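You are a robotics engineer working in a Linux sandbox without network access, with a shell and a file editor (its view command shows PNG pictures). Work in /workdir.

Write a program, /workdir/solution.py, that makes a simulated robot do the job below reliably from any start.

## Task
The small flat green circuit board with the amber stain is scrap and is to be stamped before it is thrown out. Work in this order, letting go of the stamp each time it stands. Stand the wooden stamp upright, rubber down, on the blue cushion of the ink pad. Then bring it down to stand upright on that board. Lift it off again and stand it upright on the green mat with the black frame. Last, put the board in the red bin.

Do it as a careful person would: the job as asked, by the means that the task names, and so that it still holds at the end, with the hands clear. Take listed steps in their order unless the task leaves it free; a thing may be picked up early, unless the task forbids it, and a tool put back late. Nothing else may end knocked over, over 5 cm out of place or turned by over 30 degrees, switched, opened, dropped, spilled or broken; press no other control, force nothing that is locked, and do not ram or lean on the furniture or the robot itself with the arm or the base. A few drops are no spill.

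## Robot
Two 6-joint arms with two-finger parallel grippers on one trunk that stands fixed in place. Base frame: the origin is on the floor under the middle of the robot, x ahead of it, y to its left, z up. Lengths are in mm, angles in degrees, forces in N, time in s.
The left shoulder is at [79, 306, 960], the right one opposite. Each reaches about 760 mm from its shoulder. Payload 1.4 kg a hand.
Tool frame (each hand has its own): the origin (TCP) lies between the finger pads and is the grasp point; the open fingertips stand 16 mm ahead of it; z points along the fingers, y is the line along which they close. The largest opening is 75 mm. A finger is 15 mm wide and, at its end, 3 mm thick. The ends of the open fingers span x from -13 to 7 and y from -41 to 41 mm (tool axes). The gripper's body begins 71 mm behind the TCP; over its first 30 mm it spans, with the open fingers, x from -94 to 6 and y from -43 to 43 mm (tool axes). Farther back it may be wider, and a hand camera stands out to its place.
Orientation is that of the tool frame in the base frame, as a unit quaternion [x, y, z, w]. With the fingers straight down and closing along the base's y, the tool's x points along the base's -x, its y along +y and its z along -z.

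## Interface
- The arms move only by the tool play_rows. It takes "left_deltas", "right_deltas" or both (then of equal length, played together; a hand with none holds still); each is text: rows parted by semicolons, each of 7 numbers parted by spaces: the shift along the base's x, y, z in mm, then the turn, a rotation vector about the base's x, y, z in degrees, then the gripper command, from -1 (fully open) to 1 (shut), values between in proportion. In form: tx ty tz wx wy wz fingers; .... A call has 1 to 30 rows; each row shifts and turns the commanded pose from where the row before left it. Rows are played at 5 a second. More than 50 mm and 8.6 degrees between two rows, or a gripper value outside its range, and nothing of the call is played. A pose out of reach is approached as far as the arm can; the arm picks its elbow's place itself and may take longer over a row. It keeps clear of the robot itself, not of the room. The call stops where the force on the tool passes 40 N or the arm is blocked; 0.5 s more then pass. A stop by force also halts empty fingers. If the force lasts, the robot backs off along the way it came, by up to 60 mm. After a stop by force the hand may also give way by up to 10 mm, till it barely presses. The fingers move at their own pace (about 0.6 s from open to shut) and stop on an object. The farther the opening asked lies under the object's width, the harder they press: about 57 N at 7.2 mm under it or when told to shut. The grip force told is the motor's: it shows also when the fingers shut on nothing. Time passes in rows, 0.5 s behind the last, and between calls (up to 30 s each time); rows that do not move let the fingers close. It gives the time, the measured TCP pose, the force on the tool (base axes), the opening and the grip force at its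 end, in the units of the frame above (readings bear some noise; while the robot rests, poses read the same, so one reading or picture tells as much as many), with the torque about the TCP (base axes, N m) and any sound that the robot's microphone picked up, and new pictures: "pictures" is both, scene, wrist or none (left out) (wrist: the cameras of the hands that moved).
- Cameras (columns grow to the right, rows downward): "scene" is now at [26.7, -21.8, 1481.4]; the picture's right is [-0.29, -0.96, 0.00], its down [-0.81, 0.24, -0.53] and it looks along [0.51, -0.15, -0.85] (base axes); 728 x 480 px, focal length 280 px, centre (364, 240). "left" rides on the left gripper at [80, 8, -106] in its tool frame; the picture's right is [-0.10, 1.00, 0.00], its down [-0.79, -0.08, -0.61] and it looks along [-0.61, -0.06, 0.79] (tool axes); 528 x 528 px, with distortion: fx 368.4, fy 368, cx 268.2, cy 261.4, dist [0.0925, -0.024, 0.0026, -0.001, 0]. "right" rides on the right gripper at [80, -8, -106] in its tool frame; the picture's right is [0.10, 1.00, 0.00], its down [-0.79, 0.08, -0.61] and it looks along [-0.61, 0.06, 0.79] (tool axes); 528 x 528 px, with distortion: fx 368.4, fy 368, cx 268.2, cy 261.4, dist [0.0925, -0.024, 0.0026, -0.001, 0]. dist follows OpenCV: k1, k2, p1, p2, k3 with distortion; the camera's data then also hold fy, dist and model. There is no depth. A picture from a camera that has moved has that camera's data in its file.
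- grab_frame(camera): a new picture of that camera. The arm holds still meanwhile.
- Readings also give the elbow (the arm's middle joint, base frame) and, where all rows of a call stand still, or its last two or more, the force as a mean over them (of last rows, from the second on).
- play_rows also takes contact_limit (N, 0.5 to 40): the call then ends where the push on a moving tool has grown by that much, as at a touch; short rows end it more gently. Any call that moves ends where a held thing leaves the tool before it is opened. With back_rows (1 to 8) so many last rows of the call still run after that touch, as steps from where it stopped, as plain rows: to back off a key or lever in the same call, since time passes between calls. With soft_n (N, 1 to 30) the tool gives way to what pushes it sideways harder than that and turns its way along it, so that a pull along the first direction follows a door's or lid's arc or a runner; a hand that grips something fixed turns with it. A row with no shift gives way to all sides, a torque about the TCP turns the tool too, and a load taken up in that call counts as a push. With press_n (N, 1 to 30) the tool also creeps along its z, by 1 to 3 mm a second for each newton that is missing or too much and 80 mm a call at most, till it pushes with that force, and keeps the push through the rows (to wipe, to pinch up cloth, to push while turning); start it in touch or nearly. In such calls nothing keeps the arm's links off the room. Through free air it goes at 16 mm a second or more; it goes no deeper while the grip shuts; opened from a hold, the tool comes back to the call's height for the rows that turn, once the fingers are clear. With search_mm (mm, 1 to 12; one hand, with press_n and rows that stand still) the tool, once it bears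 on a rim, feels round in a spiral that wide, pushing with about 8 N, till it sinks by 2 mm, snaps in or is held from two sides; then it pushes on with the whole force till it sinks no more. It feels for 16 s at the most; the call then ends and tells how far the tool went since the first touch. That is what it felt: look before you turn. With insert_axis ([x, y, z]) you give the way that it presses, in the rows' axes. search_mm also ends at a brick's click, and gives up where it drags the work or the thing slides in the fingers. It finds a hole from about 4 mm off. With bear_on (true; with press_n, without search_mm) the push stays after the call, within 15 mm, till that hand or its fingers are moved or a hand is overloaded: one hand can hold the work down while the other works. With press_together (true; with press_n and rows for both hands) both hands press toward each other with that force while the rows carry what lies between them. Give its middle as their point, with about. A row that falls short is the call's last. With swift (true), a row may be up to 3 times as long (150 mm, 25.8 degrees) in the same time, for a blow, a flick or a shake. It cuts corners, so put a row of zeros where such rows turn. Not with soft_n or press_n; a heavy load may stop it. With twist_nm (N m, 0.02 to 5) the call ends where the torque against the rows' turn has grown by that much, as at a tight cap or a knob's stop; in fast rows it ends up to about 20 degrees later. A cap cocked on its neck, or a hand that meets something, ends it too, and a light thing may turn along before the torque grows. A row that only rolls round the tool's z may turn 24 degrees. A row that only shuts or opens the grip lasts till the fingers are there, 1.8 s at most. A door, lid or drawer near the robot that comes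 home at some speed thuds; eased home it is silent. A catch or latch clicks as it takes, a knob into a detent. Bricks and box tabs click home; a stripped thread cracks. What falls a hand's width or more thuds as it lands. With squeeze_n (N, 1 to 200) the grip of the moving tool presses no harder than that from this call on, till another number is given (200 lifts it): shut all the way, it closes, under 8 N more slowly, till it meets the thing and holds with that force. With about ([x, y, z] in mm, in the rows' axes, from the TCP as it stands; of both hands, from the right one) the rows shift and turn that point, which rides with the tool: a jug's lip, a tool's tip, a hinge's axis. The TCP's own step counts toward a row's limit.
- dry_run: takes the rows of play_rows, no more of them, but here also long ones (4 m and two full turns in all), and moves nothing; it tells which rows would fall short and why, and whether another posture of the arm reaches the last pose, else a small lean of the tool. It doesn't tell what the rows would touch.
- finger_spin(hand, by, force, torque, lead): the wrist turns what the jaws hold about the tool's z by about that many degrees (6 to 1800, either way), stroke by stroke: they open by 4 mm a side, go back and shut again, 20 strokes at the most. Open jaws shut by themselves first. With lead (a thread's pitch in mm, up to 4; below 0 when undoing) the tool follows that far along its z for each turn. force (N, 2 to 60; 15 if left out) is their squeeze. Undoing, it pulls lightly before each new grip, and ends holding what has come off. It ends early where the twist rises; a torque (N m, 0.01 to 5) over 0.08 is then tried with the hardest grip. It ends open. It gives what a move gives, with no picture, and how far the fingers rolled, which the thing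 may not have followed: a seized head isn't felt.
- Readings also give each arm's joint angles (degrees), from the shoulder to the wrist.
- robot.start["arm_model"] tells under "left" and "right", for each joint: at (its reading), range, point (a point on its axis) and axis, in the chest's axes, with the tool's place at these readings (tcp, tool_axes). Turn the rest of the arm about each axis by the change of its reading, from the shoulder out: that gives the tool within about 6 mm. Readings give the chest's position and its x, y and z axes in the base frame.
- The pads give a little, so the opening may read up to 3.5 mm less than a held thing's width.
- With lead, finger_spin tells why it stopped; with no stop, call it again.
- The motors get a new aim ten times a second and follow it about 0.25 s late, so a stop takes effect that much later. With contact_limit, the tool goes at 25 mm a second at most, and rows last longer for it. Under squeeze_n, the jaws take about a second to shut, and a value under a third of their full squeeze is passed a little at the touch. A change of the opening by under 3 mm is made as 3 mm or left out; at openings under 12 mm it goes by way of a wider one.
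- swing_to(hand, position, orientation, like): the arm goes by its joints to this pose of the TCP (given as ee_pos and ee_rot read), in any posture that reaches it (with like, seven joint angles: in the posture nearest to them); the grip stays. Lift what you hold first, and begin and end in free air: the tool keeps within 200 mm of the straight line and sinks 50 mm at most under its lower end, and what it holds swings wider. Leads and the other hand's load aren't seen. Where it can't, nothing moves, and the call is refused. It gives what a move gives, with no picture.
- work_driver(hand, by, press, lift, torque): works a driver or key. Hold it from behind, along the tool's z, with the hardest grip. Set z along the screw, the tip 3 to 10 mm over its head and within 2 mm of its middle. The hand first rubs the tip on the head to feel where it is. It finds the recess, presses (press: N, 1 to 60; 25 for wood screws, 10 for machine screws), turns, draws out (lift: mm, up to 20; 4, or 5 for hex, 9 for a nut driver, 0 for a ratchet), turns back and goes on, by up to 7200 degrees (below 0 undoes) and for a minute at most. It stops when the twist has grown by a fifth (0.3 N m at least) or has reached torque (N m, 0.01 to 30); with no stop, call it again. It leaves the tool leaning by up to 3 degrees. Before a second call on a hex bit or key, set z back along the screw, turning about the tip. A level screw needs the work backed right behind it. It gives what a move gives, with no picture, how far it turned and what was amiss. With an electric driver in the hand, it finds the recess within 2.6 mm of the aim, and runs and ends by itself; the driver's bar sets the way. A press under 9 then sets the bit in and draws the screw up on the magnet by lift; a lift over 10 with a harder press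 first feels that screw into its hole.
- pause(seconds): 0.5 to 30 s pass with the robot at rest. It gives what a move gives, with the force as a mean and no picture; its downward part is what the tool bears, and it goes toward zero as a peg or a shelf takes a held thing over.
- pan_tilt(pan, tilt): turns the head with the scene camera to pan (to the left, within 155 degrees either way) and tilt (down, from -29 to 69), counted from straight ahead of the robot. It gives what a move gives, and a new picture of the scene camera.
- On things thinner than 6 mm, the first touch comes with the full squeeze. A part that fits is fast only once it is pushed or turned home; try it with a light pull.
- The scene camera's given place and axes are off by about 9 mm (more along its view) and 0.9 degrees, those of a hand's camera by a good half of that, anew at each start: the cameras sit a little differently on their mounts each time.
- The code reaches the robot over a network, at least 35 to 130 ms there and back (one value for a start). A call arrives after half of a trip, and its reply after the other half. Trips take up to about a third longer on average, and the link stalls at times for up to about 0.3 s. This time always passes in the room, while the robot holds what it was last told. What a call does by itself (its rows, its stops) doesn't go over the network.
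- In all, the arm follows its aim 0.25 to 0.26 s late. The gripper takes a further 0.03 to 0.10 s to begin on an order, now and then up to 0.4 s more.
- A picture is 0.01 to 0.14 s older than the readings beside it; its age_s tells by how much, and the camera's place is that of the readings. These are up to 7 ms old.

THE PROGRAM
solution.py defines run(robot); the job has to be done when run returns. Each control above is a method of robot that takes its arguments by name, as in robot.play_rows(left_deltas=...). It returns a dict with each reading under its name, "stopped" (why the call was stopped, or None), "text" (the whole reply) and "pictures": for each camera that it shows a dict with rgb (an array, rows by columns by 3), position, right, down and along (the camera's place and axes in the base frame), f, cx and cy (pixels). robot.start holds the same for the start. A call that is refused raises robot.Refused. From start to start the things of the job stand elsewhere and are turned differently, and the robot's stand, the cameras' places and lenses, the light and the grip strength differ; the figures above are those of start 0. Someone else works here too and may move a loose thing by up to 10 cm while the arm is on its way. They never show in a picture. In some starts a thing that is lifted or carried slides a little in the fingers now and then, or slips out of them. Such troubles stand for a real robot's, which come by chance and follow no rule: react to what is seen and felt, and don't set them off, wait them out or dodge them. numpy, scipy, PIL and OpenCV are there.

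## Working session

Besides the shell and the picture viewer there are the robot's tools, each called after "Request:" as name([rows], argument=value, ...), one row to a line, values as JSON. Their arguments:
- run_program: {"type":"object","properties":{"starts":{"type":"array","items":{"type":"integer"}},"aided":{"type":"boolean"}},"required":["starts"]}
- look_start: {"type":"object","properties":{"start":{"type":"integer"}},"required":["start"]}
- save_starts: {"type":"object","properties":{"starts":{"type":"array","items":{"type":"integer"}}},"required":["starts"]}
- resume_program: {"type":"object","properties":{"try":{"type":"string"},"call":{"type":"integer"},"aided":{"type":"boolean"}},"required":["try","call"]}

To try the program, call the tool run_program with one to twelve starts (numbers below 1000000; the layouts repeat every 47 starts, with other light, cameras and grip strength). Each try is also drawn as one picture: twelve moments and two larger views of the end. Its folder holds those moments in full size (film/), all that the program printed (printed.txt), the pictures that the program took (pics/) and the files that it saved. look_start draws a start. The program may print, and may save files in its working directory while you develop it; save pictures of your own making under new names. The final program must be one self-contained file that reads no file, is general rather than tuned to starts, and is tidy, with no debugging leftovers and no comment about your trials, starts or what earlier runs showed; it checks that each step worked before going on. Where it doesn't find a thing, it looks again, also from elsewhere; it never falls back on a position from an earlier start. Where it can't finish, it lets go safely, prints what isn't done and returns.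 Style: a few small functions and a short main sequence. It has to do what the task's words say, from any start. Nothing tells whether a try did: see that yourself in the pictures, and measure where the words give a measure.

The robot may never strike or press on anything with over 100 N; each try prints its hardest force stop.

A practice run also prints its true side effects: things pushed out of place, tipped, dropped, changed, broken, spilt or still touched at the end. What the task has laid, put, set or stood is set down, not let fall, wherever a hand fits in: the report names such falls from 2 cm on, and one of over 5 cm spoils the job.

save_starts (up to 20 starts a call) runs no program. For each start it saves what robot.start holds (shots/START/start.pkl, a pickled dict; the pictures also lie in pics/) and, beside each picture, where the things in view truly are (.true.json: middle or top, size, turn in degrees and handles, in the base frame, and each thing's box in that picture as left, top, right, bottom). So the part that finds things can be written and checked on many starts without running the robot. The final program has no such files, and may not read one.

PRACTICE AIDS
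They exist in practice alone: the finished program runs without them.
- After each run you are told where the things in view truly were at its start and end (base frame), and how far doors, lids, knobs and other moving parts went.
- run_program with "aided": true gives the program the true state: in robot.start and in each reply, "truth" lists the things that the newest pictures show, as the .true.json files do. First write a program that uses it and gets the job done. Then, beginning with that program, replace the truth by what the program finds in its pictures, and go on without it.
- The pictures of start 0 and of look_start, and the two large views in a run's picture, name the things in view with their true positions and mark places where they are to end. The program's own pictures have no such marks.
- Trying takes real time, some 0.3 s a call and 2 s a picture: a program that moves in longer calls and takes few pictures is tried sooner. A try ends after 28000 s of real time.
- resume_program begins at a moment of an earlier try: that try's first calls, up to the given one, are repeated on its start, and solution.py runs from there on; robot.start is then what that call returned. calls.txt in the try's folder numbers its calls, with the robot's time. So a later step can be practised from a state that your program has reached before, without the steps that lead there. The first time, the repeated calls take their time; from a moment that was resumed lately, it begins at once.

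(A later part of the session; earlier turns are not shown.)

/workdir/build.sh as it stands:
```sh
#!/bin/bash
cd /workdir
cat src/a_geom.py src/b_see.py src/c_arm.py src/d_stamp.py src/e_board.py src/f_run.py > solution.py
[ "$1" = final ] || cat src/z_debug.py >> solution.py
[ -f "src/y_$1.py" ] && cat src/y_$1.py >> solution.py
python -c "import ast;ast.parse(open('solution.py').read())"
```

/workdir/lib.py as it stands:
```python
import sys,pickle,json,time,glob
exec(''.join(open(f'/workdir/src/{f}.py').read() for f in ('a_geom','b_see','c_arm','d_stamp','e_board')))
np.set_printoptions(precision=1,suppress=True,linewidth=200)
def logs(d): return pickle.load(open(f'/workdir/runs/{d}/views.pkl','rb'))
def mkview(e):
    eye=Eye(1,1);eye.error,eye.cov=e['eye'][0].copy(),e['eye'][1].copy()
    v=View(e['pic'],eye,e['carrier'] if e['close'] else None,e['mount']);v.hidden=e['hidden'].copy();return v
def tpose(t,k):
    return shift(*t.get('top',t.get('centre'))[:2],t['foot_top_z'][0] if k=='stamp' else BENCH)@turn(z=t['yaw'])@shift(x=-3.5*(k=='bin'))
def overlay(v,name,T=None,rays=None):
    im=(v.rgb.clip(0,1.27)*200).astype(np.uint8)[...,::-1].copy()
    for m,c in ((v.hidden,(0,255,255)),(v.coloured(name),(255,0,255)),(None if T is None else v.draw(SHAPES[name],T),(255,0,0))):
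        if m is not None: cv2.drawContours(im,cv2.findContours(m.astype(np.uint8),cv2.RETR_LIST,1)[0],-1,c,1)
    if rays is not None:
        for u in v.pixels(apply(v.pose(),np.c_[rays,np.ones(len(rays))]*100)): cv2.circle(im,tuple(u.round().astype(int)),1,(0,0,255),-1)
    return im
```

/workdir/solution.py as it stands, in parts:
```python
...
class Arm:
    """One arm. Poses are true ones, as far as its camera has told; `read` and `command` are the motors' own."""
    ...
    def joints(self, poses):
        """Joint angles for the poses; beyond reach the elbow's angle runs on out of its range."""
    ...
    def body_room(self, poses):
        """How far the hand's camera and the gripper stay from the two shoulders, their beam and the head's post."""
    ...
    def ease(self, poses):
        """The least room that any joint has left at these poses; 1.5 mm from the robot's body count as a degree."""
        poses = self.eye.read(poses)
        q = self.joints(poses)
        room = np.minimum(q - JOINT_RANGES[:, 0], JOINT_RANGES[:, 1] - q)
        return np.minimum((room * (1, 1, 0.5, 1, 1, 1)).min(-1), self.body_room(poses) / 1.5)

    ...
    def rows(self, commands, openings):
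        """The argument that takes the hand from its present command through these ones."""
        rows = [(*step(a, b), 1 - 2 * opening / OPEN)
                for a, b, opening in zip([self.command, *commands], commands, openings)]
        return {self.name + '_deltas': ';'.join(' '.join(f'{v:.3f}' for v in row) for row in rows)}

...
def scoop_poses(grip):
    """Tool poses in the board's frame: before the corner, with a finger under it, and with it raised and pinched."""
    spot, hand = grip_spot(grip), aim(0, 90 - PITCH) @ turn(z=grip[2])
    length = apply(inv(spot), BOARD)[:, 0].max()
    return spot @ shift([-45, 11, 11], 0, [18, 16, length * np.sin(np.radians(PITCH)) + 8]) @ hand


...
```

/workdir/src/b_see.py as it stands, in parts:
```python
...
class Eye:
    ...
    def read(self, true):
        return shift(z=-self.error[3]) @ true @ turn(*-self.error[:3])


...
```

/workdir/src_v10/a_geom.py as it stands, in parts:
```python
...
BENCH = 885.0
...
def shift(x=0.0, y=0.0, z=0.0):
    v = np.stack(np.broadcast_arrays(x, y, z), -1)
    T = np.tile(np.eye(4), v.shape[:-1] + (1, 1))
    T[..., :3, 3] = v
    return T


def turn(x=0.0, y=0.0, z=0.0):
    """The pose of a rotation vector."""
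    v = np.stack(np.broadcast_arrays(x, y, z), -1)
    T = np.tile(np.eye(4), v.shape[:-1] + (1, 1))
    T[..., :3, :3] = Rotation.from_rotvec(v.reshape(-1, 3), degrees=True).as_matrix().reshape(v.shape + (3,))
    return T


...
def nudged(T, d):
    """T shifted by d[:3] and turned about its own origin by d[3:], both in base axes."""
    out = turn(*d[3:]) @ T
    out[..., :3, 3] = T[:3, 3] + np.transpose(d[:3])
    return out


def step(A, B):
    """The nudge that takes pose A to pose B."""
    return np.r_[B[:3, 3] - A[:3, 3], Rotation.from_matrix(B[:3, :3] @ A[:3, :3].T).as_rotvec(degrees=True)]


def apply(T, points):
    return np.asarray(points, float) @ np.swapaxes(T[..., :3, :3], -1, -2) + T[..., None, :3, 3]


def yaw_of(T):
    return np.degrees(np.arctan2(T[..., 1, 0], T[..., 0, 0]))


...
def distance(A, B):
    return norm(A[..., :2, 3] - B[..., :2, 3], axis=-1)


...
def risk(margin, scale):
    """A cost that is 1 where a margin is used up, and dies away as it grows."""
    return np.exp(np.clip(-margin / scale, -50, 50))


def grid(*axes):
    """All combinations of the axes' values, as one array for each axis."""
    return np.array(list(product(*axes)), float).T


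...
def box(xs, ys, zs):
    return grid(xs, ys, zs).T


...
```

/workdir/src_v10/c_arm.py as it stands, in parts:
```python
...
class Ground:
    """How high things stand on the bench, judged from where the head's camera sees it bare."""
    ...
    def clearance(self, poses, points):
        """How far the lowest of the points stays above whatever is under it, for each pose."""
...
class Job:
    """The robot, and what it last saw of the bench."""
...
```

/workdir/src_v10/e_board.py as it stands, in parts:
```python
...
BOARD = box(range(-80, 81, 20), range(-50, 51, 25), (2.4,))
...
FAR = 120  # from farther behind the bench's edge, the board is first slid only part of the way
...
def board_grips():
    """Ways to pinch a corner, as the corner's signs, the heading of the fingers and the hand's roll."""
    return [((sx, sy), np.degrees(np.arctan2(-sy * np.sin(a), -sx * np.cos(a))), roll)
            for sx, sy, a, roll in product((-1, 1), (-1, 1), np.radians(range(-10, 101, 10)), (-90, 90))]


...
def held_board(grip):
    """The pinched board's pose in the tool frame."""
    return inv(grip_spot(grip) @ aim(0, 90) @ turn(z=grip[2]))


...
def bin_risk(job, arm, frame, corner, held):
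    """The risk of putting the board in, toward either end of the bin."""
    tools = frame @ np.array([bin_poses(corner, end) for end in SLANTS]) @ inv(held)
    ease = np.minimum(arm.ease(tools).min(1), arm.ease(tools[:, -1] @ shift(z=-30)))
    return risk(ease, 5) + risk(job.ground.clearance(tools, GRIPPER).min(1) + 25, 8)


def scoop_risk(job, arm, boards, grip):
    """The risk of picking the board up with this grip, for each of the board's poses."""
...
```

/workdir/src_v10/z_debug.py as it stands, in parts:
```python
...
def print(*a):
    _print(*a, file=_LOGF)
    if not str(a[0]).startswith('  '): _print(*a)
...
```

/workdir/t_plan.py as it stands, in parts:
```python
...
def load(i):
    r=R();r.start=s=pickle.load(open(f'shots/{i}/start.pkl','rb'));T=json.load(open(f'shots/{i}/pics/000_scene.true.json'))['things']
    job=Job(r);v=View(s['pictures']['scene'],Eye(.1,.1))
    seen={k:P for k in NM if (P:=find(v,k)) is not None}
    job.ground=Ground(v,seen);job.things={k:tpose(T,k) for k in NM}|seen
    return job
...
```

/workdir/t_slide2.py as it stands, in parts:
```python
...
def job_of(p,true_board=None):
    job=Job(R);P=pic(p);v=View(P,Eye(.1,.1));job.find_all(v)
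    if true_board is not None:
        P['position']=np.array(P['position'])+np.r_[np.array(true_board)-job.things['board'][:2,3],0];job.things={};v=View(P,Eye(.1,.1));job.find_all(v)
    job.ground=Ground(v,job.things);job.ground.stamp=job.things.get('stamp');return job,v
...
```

View /tmp/m.png

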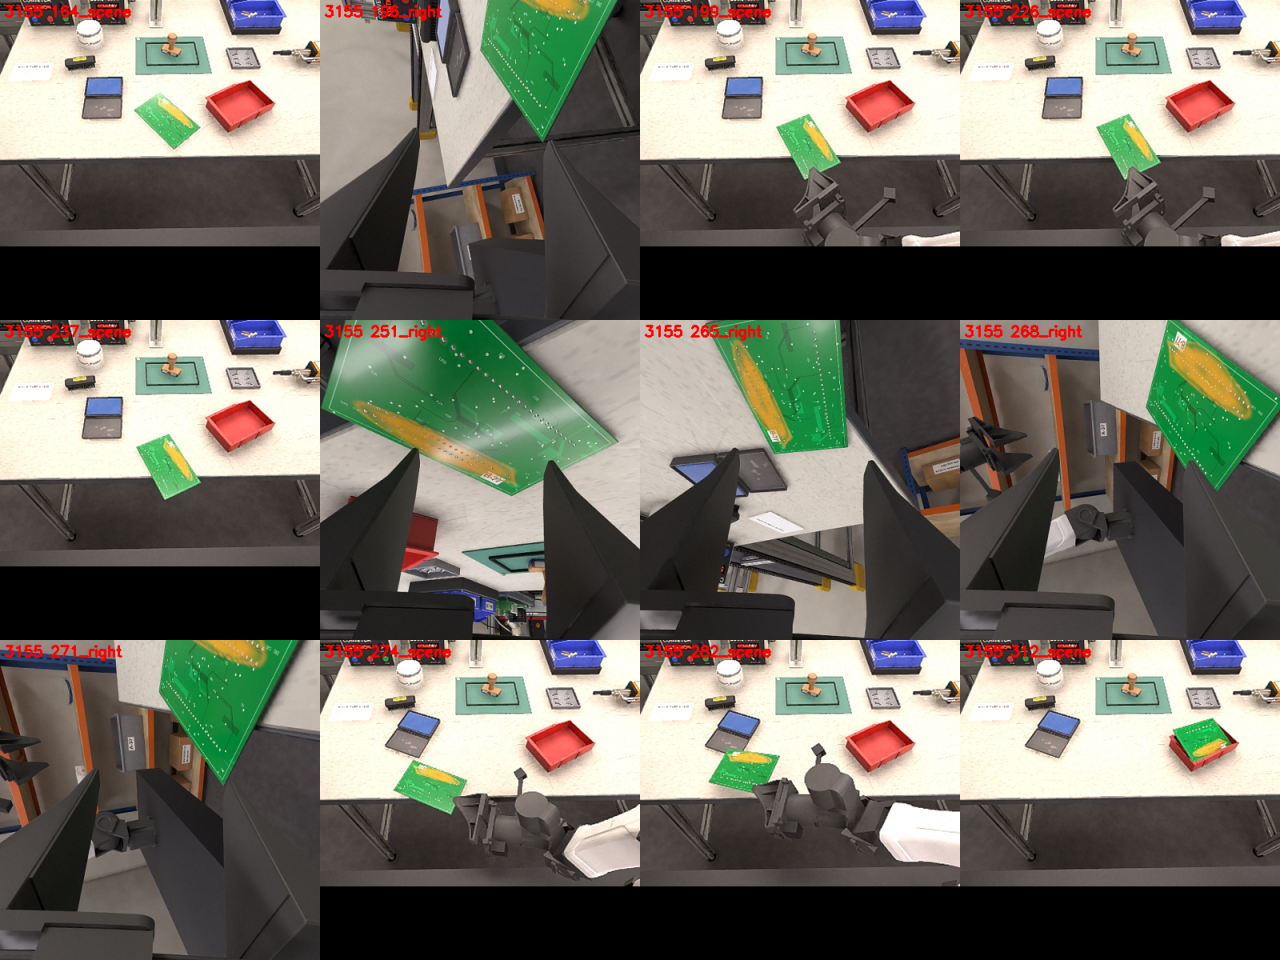

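```bash
cd /workdir && mkdir -p src_v11 && cp src/*.py src_v11/ && cp solution.py src_v11/solution_final.py.txt && ls src && wc -l src/z_debug.py && cat t_body4.py | head -50 && sed -n 136,167p runs/056_start3155/calls.txt | tr '\n' '|'
```

```text
a_geom.py
b_see.py
c_arm.py
d_stamp.py
e_board.py
f_run.py
y_back.py
y_drop.py
y_lie.py
z_debug.py
97 src/z_debug.py
from lib import *
import re
from scipy.optimize import minimize
arm=Arm.__new__(Arm); arm.shoulder=shift(60,-300,960); arm.side=-1; arm.eye=Eye(1,1)
good=[];bad=[];oth=[]
for f,k0 in (('runs/021_start31/probe.pkl',20),('runs/024_start31/probe.pkl',5)):
  for r,t in pickle.load(open(f,'rb'))[0]:
    m=re.search(r'short: row (\d+)',t)
    if not m: good+=list(r[k0:]); continue
    k=int(m.group(1))-1
    if k<=k0: continue
    good+=list(r[k0:k-1]); (bad if 'body' in t else oth if 'other' in t else []).append(r[k])
G,Bd,O=(arm.forward(np.array(a)) for a in (good,bad,oth)); print(len(G),len(Bd),len(O))
def parts(T,p):
    x,y,z=np.moveaxis(apply(T,[(p[0],0,p[1]),(p[2],0,p[3])]),-1,0)
    own=norm([x-60,y+300,(z-p[4]).clip(0)],axis=0)-p[5:7]
    beam=np.hypot((x-p[7]).clip(0),(z-p[8]).clip(0))-p[9:11]
    post=np.hypot(x,y)-p[11:13]
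    return own,beam,post
def room(T,p): return np.min(parts(T,p),(0,-1))
p0=np.array([89,-109,-50,-110,980,87,125,120,890,20,60.,70,110])
def cost(p): return 3*np.logaddexp(0,room(Bd,p)/2).sum()+0.3*np.logaddexp(0,-room(G,p)/2).sum()+1e-3*((p-p0)**2).sum()
r=minimize(cost,p0,method='Powell');p=r.x.round();print(p)
for q in (p0,p): print('bad',np.percentile(room(Bd,q),(0,5,25,50,75,95,100)),'good',np.percentile(room(G,q),(0,0.1,1,3)))
o,b,c=parts(Bd,p);print(np.bincount(np.c_[o,b,c].argmin(1)))
x,y,z=np.moveaxis(apply(O,[(p[0],0,p[1]),(p[2],0,p[3])]),-1,0);print('other',np.percentile(np.hypot(x-60,y-300).min(-1),(0,25,50,75,100)))
x,y,z=np.moveaxis(apply(G,[(p[0],0,p[1]),(p[2],0,p[3])]),-1,0);print('other good',np.percentile(np.hypot(x-60,y-300).min(-1),(0,0.1,1,3)))
136 208.4 s play_rows|137 209.5 s pan_tilt|138 213.2 s pan_tilt|139 214.5 s pan_tilt|140 217.2 s dry_run|141 220.9 s play_rows|142 221.0 s grab_frame|143 221.5 s dry_run|144 223.9 s play_rows|145 223.9 s grab_frame|146 224.9 s dry_run|147 226.7 s play_rows|148 227.7 s play_rows|149 228.7 s play_rows|150 228.7 s grab_frame|151 230.2 s play_rows|152 231.6 s play_rows|153 232.8 s play_rows|154 234.0 s play_rows|155 235.1 s play_rows|156 238.5 s play_rows|157 239.9 s play_rows|158 241.9 s play_rows|159 243.2 s play_rows|160 243.3 s dry_run|161 246.5 s play_rows|162 246.6 s grab_frame|163 247.5 s dry_run|164 253.1 s play_rows|165 253.2 s grab_frame|166 253.4 s dry_run|167 255.2 s play_rows|
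```

```bash
cd /workdir && export OMP_NUM_THREADS=1 OPENBLAS_NUM_THREADS=1 && cat > t_tmp2.py <<'E'
exec(open('t_slide2.py').read().split("if __name__")[0])
job,v=job_of('runs/056_start3155/pics/237_scene',(351,-61))
b=job.things['board'];print(job.ground.edge,b[:2,3],yaw_of(b))
end=shift(349,84,BENCH)@turn(z=66)
im=np.dstack([job.ground.heights*5]*3).clip(0,255).astype(np.uint8);im=cv2.resize(im,None,fx=5,fy=5,interpolation=cv2.INTER_NEAREST)
for f in np.linspace(0,1,8):
    T=nudged(b,step(b,end)*f);print(round(f,2),np.mean([job.ground.clearance(T,[p])<-9 for p in BOARD]))
    p=apply(T,[(-80,-50,0),(80,-50,0),(80,50,0),(-80,50,0)]);cv2.polylines(im,[np.int32(np.c_[p[:,1]+900,p[:,0]])],True,(0,int(255*(1-f)),int(255*f)),1)
cv2.imwrite('/tmp/m.png',cv2.resize(im[230:650,700:1200][::-1,::-1],None,fx=1.4,fy=1.4))
E
python t_tmp2.py
```

```text
309.65 [351. -61.] 25.021935551335144
0.0 0.0
0.14 0.0
0.29 0.0
0.43 0.0
0.57 0.0
0.71 0.044444444444444446
0.86 0.022222222222222223
1.0 0.022222222222222223
```

View /tmp/m.png

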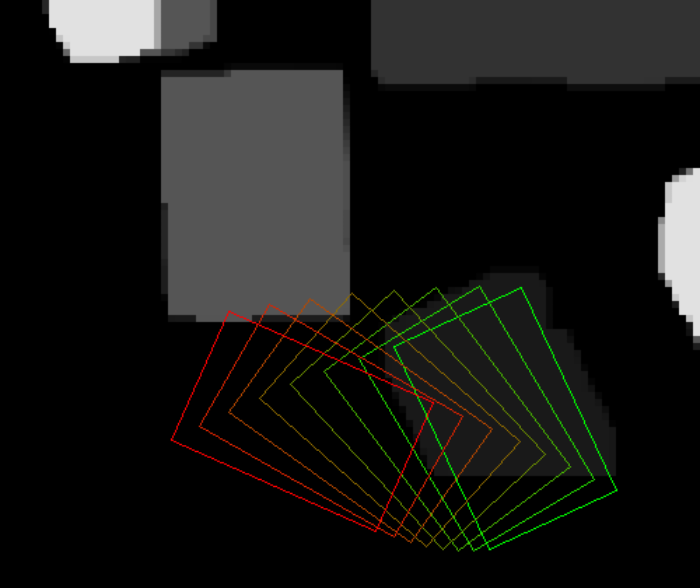

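```bash
cd /workdir && ./build.sh final && cat >> solution.py <<'E'


np.set_printoptions(precision=1, suppress=True, linewidth=200)
_play = Arm.play
def play(self, commands, openings=None):
    before = self.command
    try:
        _play(self, commands, openings)
    except Trouble:
        C = np.array([before, *commands])
        print('TEXT', [l for l in self.reply['text'].split('\n') if 'reach' in l])
        print('pos', C[[0, -1], :3, 3].tolist(), 'read', self.read()[:3, 3], 'rot', Rotation.from_matrix(C[-1, :3, :3]).as_quat().round(3).tolist())
        print('joints', self.joints(C[[0, -1]]), 'body', self.body_room(C), 'eye', self.eye.error)
        print('wrist', apply(C[-1], [(88, 0, -108), (-48, 0, -109), (-44, 0, -166)]), self.reply[self.name + '_elbow'])
        self.command = self.read()
        print('DRY', self.robot.dry_run(**self.rows([C[-1]], [75]))['text'])
        raise
Arm.play = play
_plan = plan_board
def plan_board(job, arm, board, slack):
    grip, goal = _plan(job, arm, board, slack)
    print('plan', job.ground.edge, board[:2, 3], yaw_of(board), grip, None if goal is None else (goal[:2, 3], yaw_of(goal)))
    if grip is not None:
        tools = board @ scoop_poses(grip)
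        print('  ease', arm.ease(tools), 'body', arm.body_room(arm.eye.read(tools)))
    return grip, goal
E
```

```text
(no output)
```

Request:
run_program(starts=[3155,2046])

```text
start 3155: the program ran to its end; ended at 430 s after 275 calls; force stops 0; side effects: none; picture: runs/057_start3155/film.png
truly, at the start (base frame, mm): rubber stamp middle [527.0, 335.0, 924.0], turned -23.0 degrees; ink pad top [543.0, 113.0, 899.0], turned 90.0 degrees; freshly soldered board middle [431.0, -64.0, 887.0], turned 39.0 degrees; cleaning jig middle [690.0, -100.0, 889.0], turned -90.0 degrees; red reject bin top [463.0, -267.0, 888.0], turned 118.0 degrees; red reject bin middle [462.0, -266.0, 907.0], turned 118.0 degrees; route card middle [620.0, 350.0, 886.0], turned -90.0 degrees; ink pad middle [507.0, 113.0, 893.0], turned 90.0 degrees; hexagon socket middle [655.0, -431.0, 916.0], turned to 0.0 degrees (shut 0.0, open 360.0); grey screw dish middle [660.0, -330.0, 892.0], turned -90.0 degrees; driver spindle middle [655.0, -455.0, 916.0], slid to -0.0 (shut 0.0, open 8.0); antistatic brush middle [640.0, 194.0, 902.0], turned -80.0 degrees; amber standoff driver middle [673.0, -570.0, 913.0], turned -180.0 degrees
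truly, at the end (base frame, mm): rubber stamp middle [696.0, -100.0, 927.0], turned -99.0 degrees; ink pad top [556.0, 129.0, 899.0], turned 68.0 degrees; freshly soldered board middle [466.0, -274.0, 924.0], turned -63.0 degrees; cleaning jig middle [690.0, -100.0, 889.0], turned -90.0 degrees; red reject bin top [464.0, -278.0, 888.0], turned 117.0 degrees; red reject bin middle [463.0, -277.0, 907.0], turned 117.0 degrees
truly, parts that move: hexagon socket turns from 0 (shut) to 360 (open) degrees: 0 at the start, 0 to 0 on the way, 0 at the end; driver spindle slides from 0 (shut) to 8 (open) mm: -0 at the start, -0 to -0 on the way, -0 at the end; feed rate dial turns from -45 (shut) to 45 (open) degrees: -45 at the start, -45 to -45 on the way, -45 at the end; conveyor main switch turns from -45 (shut) to 45 (open) degrees: 45 at the start, 45 to 45 on the way, 45 at the end; red stop button slides from 0 (shut) to 4 (open) mm: -0 at the start, -0 to -0 on the way, -0 at the end; green send button slides from 0 (shut) to 4 (open) mm: -0 at the start, -0 to -0 on the way, -0 at the end; blue return button slides from 0 (shut) to 4 (open) mm: -0 at the start, -0 to -0 on the way, -0 at the end; bowl feeder switch turns from -12 (shut) to 12 (open) degrees: -12 at the start, -12 to -12 on the way, -12 at the end
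plan 320.0000000000003 [434.6 -62.1] 40.728307737515806 None (array([358. , -62.1]), np.float64(20.728307737515806))
plan 319.40000000000055 [358.6 -63.5] 25.582244954150067 ((-1, 1), np.float64(10.0), -90) None
  ease [-0.3  3.3  6.4] body [-0.5  5.  43.8]
TEXT ["right hand out of reach, approached as far as the arm can: row 2 (row 2: the arm would meet the robot's body; short by 5.0 mm and 0.0 degrees)"]
pos [[252.33937620432835, -77.38915477830804, 899.1971405422864], [298.9352919056453, -46.32096929319832, 897.3028093625387]] read [251.5 -76.5 902.4] rot [0.729, -0.385, 0.281, -0.491]
joints [[ 78.   -1.5 171.3 -51.   41.8 -71.7]
 [ 68.    9.  162.5 -56.1  32.8 -77.5]] body [-5.1 -5.2 -5.4 -5.5 -4.7 -2.7 -0.3  1.9  2.7] eye [ 1.1 -1.   1.9 -0.6]
wrist [[ 261.9 -174.   938.9]
 [ 186.9  -60.6  935. ]
 [ 144.2  -92.5  955.7]] [61.0, -294.2, 1224.1]
DRY right hand would fall short: row 1 (row 1: the arm would meet the robot's body; short by 57.0 mm and 0.0 degrees; another posture of the arm reaches the last pose)
Setback: the right arm stopped: out of reach.
plan 319.3000000000003 [357.4 -62.5] 25.459182073093547 ((-1, 1), np.float64(10.0), -90) None
  ease [-0.4  2.9  6.5] body [-0.6  4.4 43.3]
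TEXT ["right hand out of reach, approached as far as the arm can: row 2 (row 2: the arm would meet the robot's body; short by 5.0 mm and 0.0 degrees)"]
pos [[248.47069579412153, -77.77245396652893, 901.2020560108933], [295.1196507485885, -46.78768394254618, 899.2478226018541]] read [253.3 -76.7 901.4] rot [0.73, -0.386, 0.279, -0.491]
joints [[ 79.1  -3.4 171.3 -48.4  42.6 -70.8]
 [ 68.7   7.5 162.7 -54.5  33.4 -76.9]] body [-2.6 -2.7 -2.9 -3.2 -2.9 -1.5  0.6  2.4  3.2] eye [ 1.1 -1.1  2.  -0.2]
wrist [[ 258.4 -174.6  940.8]
 [ 183.2  -61.3  937.4]
 [ 140.6  -93.2  958.2]] [61.9, -289.9, 1224.1]
DRY right hand would fall short: row 1 (row 1: the arm would meet the robot's body; short by 50.0 mm and 0.0 degrees; another posture of the arm reaches the last pose)
Setback: the right arm stopped: out of reach.
plan 318.60000000000025 [357.3 -62.2] 25.673262228121878 None (array([348.6,  87.8]), np.float64(75.67326222812187))
plan 320.1000000000005 [356.   85.1] 71.47426385207118 ((-1, 1), np.float64(10.0), -90) None
  ease [ 6.1 11.  12.3] body [38.3 43.4 72.6]
Done.

start 2046: the program ran to its end; ended at 318 s after 217 calls; force stops 0; side effects: none; picture: runs/057_start2046/film.png
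truly, at the start (base frame, mm): rubber stamp middle [478.0, 342.0, 924.0], turned -169.0 degrees; ink pad top [474.0, 222.0, 899.0], turned -90.0 degrees; freshly soldered board middle [501.0, 24.0, 887.0], turned -47.0 degrees; cleaning jig middle [690.0, -100.0, 889.0], turned -90.0 degrees; red reject bin top [493.0, -216.0, 888.0], turned -52.0 degrees; red reject bin middle [494.0, -217.0, 907.0], turned -52.0 degrees; ink pad middle [510.0, 222.0, 893.0], turned -90.0 degrees; route card middle [620.0, 350.0, 886.0], turned -90.0 degrees; hexagon socket middle [655.0, -431.0, 916.0], turned to 0.0 degrees (shut 0.0, open 360.0); grey screw dish middle [660.0, -330.0, 892.0], turned -90.0 degrees; driver spindle middle [655.0, -455.0, 916.0], slid to -0.0 (shut 0.0, open 8.0); antistatic brush middle [640.0, 222.0, 902.0], turned -80.0 degrees; amber standoff driver middle [673.0, -570.0, 913.0], turned -180.0 degrees
truly, at the end (base frame, mm): rubber stamp middle [700.0, -95.0, 927.0], turned -80.0 degrees; ink pad top [474.0, 222.0, 899.0], turned -90.0 degrees; freshly soldered board middle [494.0, -200.0, 924.0], turned -53.0 degrees; cleaning jig middle [690.0, -100.0, 889.0], turned -90.0 degrees
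truly, parts that move: hexagon socket turns from 0 (shut) to 360 (open) degrees: 0 at the start, 0 to 0 on the way, 0 at the end; driver spindle slides from 0 (shut) to 8 (open) mm: -0 at the start, -0 to -0 on the way, -0 at the end; feed rate dial turns from -45 (shut) to 45 (open) degrees: -45 at the start, -45 to -45 on the way, -45 at the end; bowl feeder switch turns from -12 (shut) to 12 (open) degrees: -12 at the start, -12 to -12 on the way, -12 at the end; conveyor main switch turns from -45 (shut) to 45 (open) degrees: 45 at the start, 45 to 45 on the way, 45 at the end; green send button slides from 0 (shut) to 4 (open) mm: -0 at the start, -0 to -0 on the way, -0 at the end; red stop button slides from 0 (shut) to 4 (open) mm: -0 at the start, -0 to -0 on the way, -0 at the end; blue return button slides from 0 (shut) to 4 (open) mm: -0 at the start, -0 to -0 on the way, -0 at the end
plan 312.5 [501.   36.5] 133.53723272883258 None (array([380.5,  36.5]), np.float64(133.53723272883258))
plan 314.7000000000003 [388.6  41.2] 133.57201345674972 None (array([352.7,  41.2]), np.float64(133.57201345674972))
plan 314.8000000000005 [357.   40.6] 133.19275989657447 ((1, 1), np.float64(-150.0), -90) None
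  ease [ 8.3 19.5 19.5] body [12.4 30.4 72.7]
Done.
```

```bash
cd /workdir && export OMP_NUM_THREADS=1 OPENBLAS_NUM_THREADS=1 && ./build.sh final && cat > t_land.py <<'E'
exec(open('t_slide2.py').read().split("if __name__")[0])
def land(job,board,top=6):
    arm=job.arms[1];edge=job.ground.edge
    x, dy, dyaw = grid(range(26, 48, 4), range(-150, 151, 30), range(-60, 61, 10))
    goals = shift(edge + x, board[1, 3] + dy, BENCH) @ turn(z=yaw_of(board) + dyaw)
    stops = shift(x=30 * (board[0, 3] > edge + FAR)) @ goals
    sweep = np.array([[*nudged(board, np.outer(step(board, stop), (0.35, 0.7, 1))), goal] for stop, goal in zip(stops, goals)])
    bumps = np.mean([job.ground.clearance(sweep, [point]) < -9 for point in BOARD], (0, 2))
    parts=np.array([risk(x - 20.0, 4),abs(dy) / 600 + abs(dyaw) / 200 , 3 * bumps ** 0.5 + 10 * bumps, risk(0.5 * distance(goals, board) + 3 - abs(dyaw), 4)])
    boards, grips = np.array([board, *goals]), board_grips()
    sc=np.array([scoop_risk(job, arm, boards, grip) for grip in grips]);bn=np.array([bin_risk(job, arm, job.things['bin'], grip[0], held_board(grip)).min() for grip in grips])
    costs=sc+bn[:,None];tot=costs[:,1:].min(0)+parts.sum(0)
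    print('here',[(grips[g][0],round(grips[g][1]),grips[g][2],round(sc[g,0],2),round(bn[g],2)) for g in np.argsort(costs[:,0])[:3]])
    shown=[]
    for i in np.argsort(tot):
        if any(abs(dy[i]-dy[j])<40 and abs(dyaw[i]-dyaw[j])<15 for j in shown): continue
        shown.append(i);g=costs[:,1+i].argmin()
        print(f'{tot[i]:.2f} x{x[i]:.0f} dy{dy[i]:.0f} dyaw{dyaw[i]:.0f}',parts[:,i].round(2).tolist(),grips[g][0],round(grips[g][1]),grips[g][2],f'scoop {sc[g,1+i]:.2f} bin {bn[g]:.2f}',arm.ease(goals[i]@scoop_poses(grips[g])))
        if len(shown)>=top: break
if __name__=='__main__':
    job,v=job_of('runs/056_start3155/pics/164_scene',(434.6,-62.1));job.ground.edge=320;land(job,job.things['board'])
    job,v=job_of('runs/056_start3155/pics/237_scene',(358,-63));job.ground.edge=319.4;land(job,job.things['board'])
E
python t_land.py; cat t_plan3.py | head -40; head -30 t_slides.py
```

```text
here [((-1, 1), -100, 90, np.float64(1979665.1), np.float64(0.04)), ((-1, 1), -80, -90, np.float64(2276753.76), np.float64(40.81)), ((-1, 1), -40, 90, np.float64(2415406.87), np.float64(3230.85))]
1.07 x38 dy0 dyaw-20 [0.01, 0.1, 0.0, 0.0] (-1, 1) 10 -90 scoop 0.84 bin 0.12 [1.  4.5 8.4]
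1.11 x38 dy60 dyaw-10 [0.01, 0.15, 0.0, 0.0] (-1, 1) 10 -90 scoop 0.83 bin 0.12 [ 1.   5.  10.6]
1.23 x38 dy-60 dyaw-30 [0.01, 0.25, 0.0, 0.0] (-1, 1) 10 -90 scoop 0.85 bin 0.12 [1.  4.7 6.8]
1.23 x38 dy60 dyaw-30 [0.01, 0.25, 0.0, 0.0] (-1, 1) 10 -90 scoop 0.85 bin 0.12 [ 1.   5.5 19.9]
1.40 x30 dy0 dyaw-40 [0.08, 0.2, 0.0, 0.27] (-1, -1) 20 -90 scoop 0.84 bin 0.02 [1.  4.7 7.5]
1.44 x34 dy90 dyaw30 [0.03, 0.3, 0.28, 0.0] (-1, 1) 10 -90 scoop 0.71 bin 0.12 [2.8 6.5 8.2]
here [((-1, 1), 10, -90, np.float64(0.98), np.float64(0.12)), ((-1, -1), 40, -90, np.float64(9.89), np.float64(0.04)), ((-1, 1), -70, 90, np.float64(12.59), np.float64(0.0))]
1.03 x38 dy30 dyaw0 [0.01, 0.05, 0.0, 0.01] (-1, 1) 10 -90 scoop 0.83 bin 0.12 [1.  4.4 9.4]
1.11 x26 dy150 dyaw-30 [0.22, 0.4, 0.0, 0.0] (-1, -1) 40 90 scoop 0.30 bin 0.18 [ 6.1 11.4 13.1]
1.12 x38 dy90 dyaw0 [0.01, 0.15, 0.0, 0.0] (-1, 1) 10 -90 scoop 0.83 bin 0.12 [ 1.   4.4 15.9]
1.18 x34 dy90 dyaw20 [0.03, 0.25, 0.0, 0.0] (-1, 1) 10 -90 scoop 0.78 bin 0.12 [1.3 7.4 8.9]
1.18 x34 dy60 dyaw-20 [0.03, 0.2, 0.0, 0.04] (-1, -1) 30 -90 scoop 0.90 bin 0.02 [1.  6.7 8.7]
1.21 x38 dy-30 dyaw-10 [0.01, 0.1, 0.0, 0.14] (-1, 1) 10 -90 scoop 0.84 bin 0.12 [1.  4.7 7.5]
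import t_plan as P
from t_plan import *
for i in (1,7,12,20,41,45):
    job=load(i); st=job.things['stamp']
    for name in ('cushion','board'):
        out=[]; P.print=lambda *a:out.append(f'{str(a[2])[0]}{a[3]:.1f}/{a[5]}')
        for yaw in range(0,360,30):
            job.things['stamp']=shift(st[0,3]+20,st[1,3],BENCH)@turn(z=yaw)@shift(y=39)@TOPPLED; job.tried=[]
            try: plan_stamp(job,name)
            except Trouble: pass
        print(i,name[0],st[:2,3].round(),' '.join(out))
from lib import *
import re,os
for d in sorted(os.listdir('runs')):
    if not any(d.startswith(p) for p in sys.argv[1:]) or not os.path.exists(f'runs/{d}/log.txt'): continue
    L=open(f'runs/{d}/log.txt').read().split('\n');V=logs(d);k=0
    for i,l in enumerate(L):
        if l.startswith('  slid'):
            n=int(L[i-1].split()[1]);a=[e for e in V if e['n']<n and e['name']=='board' and e['close']][-1];b=[e for e in V if e['n']>n and e['name']=='board' and e['close']]
            if not b or not a['truth']['board']: continue
            b=b[0];ta,tb=a['truth']['board'],b['truth']['board']
            v=mkview(a);T=v.eye.true(a['carrier'])
            print(d,'tilt',round(180-lean_of(T)),'az',round(np.degrees(np.arctan2(T[1,2],T[0,2]))),'byaw',ta['yaw'],'board',np.array(tb['centre'][:2])-ta['centre'][:2],round(wrap(tb['yaw']-ta['yaw'],180)),'hand',np.array(re.findall(r'-?[\d.]+',l.split('asked')[0]),float)[[0,1,5]], L[i-1].split('lag')[1].split(']')[0].split()[-4:-3])
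            k+=1
            if k>2: break
```

```bash
cd /workdir && export OMP_NUM_THREADS=1 OPENBLAS_NUM_THREADS=1 && cat > t_lay.py <<'E'
"""One head picture for each layout, taken with the stamp on the mat and before the board is slid."""
exec(open('t_slide2.py').read().split("if __name__")[0])
from multiprocessing import Pool
def one(d):
    ps=sorted(glob.glob(d+'/pics/*.json'));names=[p[:-5] for p in ps]
    c=[a for a,b,e in zip(names,names[1:],names[2:]) if all('scene' in n for n in (a,b,e)) and int(a.split('/')[-1][:3])>100]
    for p in c:
        job,v=job_of(p)
        if len(job.things)==5 and distance(job.things['stamp'],job.things['mat'])<60: return int(d.split('start')[1])%47,p,job.things,job.ground.heights,job.ground.edge
if __name__=='__main__':
    out={o[0]:o[1:] for o in Pool(2).map(one,sorted(glob.glob('runs/05[0-35]*'))) if o}
    pickle.dump(out,open('lay.pkl','wb'));print(len(out),set(range(47))-set(out))
E
python t_lay.py; grep -h "^  slid" runs/03[5-9]*/log.txt runs/04*/log.txt | head -3;  python t_slides.py 036 038 040 | awk '{print}' | sed -E 's/.*board (.*) hand (\[[^]]*\]).*/\1 \2/' | awk '{gsub(/[][]/,"");if($3>9||$3<-9)printf "%s/%s ",$3,$6}'
```

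```text
47 set()
  slide plan 1 0.25 0.0 0.0 -30.0 25.0
  slid [-88.8  60.8   0.2  -0.6  -3.6  30.4] asked [-89.6  58.4   0.   -0.   -0.   29.9]
  slide plan 1 0.27 0.0 0.0 20.0 35.0Traceback (most recent call last):
  File "/workdir/t_slides.py", line 5, in <module>
    L=open(f'runs/{d}/log.txt').read().split('\n');V=logs(d);k=0
                                                     ~~~~^^^
  File "/workdir/lib.py", line 4, in logs
    def logs(d): return pickle.load(open(f'/workdir/runs/{d}/views.pkl','rb'))
                                    ~~~~^^^^^^^^^^^^^^^^^^^^^^^^^^^^^^^^^^^^^
FileNotFoundError: [Errno 2] No such file or directory: '/workdir/runs/036_start113/views.pkl'
```

```bash
cd /workdir && export OMP_NUM_THREADS=1 OPENBLAS_NUM_THREADS=1 && sed -i "s/not os.path.exists(f'runs\/{d}\/log.txt')/not os.path.exists(f'runs\/{d}\/views.pkl')/" t_slides.py && python t_slides.py 035 036 038 040 | sed -E 's/.*board (.*) hand (\[[^]]*\]).*/\1 \2/' | awk '{gsub(/[][]/,"");if($3>9||$3<-9)printf "%s/%s ",$3,$6}'; echo; grep -h "^  slid \[" runs/03[5-9]*/log.txt runs/04*/log.txt | awk '{gsub(/[][]/," ");if($NF>9||$NF<-9)printf "%s/%s ",$7,$NF}' | cut -c1-700; echo
cat > t_sim.py <<'E'
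exec(open('t_slide2.py').read().split("if __name__")[0])
from multiprocessing import Pool
import os
L=pickle.load(open('lay.pkl','rb'))
if os.environ.get('SRC'): exec(open(os.environ['SRC']).read())
def mk(k):
    p,things,heights,edge=L[k];job=Job(R);job.things=dict(things);g=job.ground=Ground.__new__(Ground);g.heights,g.edge,g.stamp=heights,edge,things['stamp'];return job
RIM=np.vstack([box(range(-80,81,10),(-50,50),(2.4,)),box((-80,80),range(-40,41,10),(2.4,))])
def one(a):
    k,seed=a;job=mk(k);arm=job.arms[1];rng=np.random.default_rng(seed*100+k);b=job.things['board'];n=0;hit=0;moves=[]
    core=Ground.__new__(Ground);core.heights,core.edge,core.stamp=cv2.erode(job.ground.heights,np.ones((5,5))),job.ground.edge,None
    for slack in (0.3, 0.3, 0.4, 0.6, 0.9, 1.5):
        try: grip,goal=plan_board(job,arm,b,slack)
        except Trouble: return k,seed,'TROUBLE',0,0,hit,moves
        if grip is not None:
            t=b@scoop_poses(grip);return k,seed,n,arm.ease(t).min().round(1),arm.body_room(t).min().round(1),hit,moves
        d=step(b,goal);moves.append(d[[0,1,5]].round().astype(int).tolist());n+=1
        if seed: d=d*(1,1,1,1,1,rng.uniform(.8,1))+rng.normal(size=6)*(3,4,0,0,0,2)+(3,0,0,0,0,0)
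        path=nudged(b,np.outer(d,np.linspace(0,1,12)));h=np.array([core.clearance(path,[p])<-9 for p in RIM]).sum(0);hit=max(hit,h.max()-h[0]);b=path[-1]
    return k,seed,'LOOP',0,0,hit,moves
if __name__=='__main__':
    out=Pool(2).map(one,list(product(sorted(L),range(int(sys.argv[2])))),1);pickle.dump(out,open(sys.argv[1],'wb'))
    for o in out:
        if isinstance(o[2],str) or o[3]<4 or o[5]>0 or o[2]>2: print(*o)
    print(len(out),'slides',np.mean([o[2] for o in out if not isinstance(o[2],str)]),'hits',sum(o[5]>0 for o in out),'body<4',sum(o[4]<4 for o in out))
E
time python t_sim.py /tmp/sim_old.pkl 3
```

```text
30.4/29.9 -19.9/-19.9 -19.9/-19.9 -19.8/-19.7 -10.2/-10.1 -9.8/-9.9 19.9/19.9 -9.8/-9.8 

2 2 3 18.2 87.9 0 [[-61, -90, 50], [-31, 0, 0], [-3, 60, 10]]
5 1 3 16.3 24.4 0 [[-58, -90, 50], [-3, 60, 10], [-8, -30, 0]]
6 0 1 1.0 1.5 0 [[-79, 30, -10]]
6 1 1 0.6 1.5 0 [[-79, 30, -10]]
6 2 1 1.0 1.5 0 [[-79, 30, -10]]
14 0 1 1.0 1.5 0 [[-49, 0, 0]]
14 1 1 1.0 1.5 0 [[-49, 0, 0]]
14 2 1 1.0 1.5 0 [[-49, 0, 0]]
20 2 2 3.4 5.1 0 [[-100, -30, 30], [-32, 0, 0]]
32 0 1 2.3 7.8 0 [[-36, 30, -10]]
32 1 1 2.8 4.6 0 [[-36, 30, -10]]
32 2 1 2.4 8.2 0 [[-36, 30, -10]]
33 2 2 2.8 10.1 0 [[-89, 60, -20], [-41, 0, 0]]
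38 1 2 3.9 7.7 0 [[-56, -30, -10], [-31, 0, 0]]
38 2 2 3.6 5.4 0 [[-56, -30, -10], [-26, 0, 0]]
39 0 2 1.0 1.5 0 [[-152, 0, 0], [-30, 0, 0]]
39 1 2 1.0 1.5 0 [[-152, 0, 0], [-28, 0, 0]]
39 2 2 1.0 1.5 0 [[-152, 0, 0], [-26, 0, 0]]
42 0 2 1.0 1.5 0 [[-62, 0, -10], [-30, 0, 0]]
42 1 2 1.0 1.5 0 [[-62, 0, -10], [-26, 0, 0]]
42 2 2 1.0 1.5 0 [[-62, 0, -10], [-27, 0, 0]]
141 slides 1.7163120567375887 hits 0 body<4 12Traceback (most recent call last):
  File "/workdir/t_slides.py", line 8, in <module>
    n=int(L[i-1].split()[1]);a=[e for e in V if e['n']<n and e['name']=='board' and e['close']][-1];b=[e for e in V if e['n']>n and e['name']=='board' and e['close']]
ValueError: invalid literal for int() with base 10: 'plan:'

real	2m55.107s
user	5m1.737s
sys	0m42.133s
```

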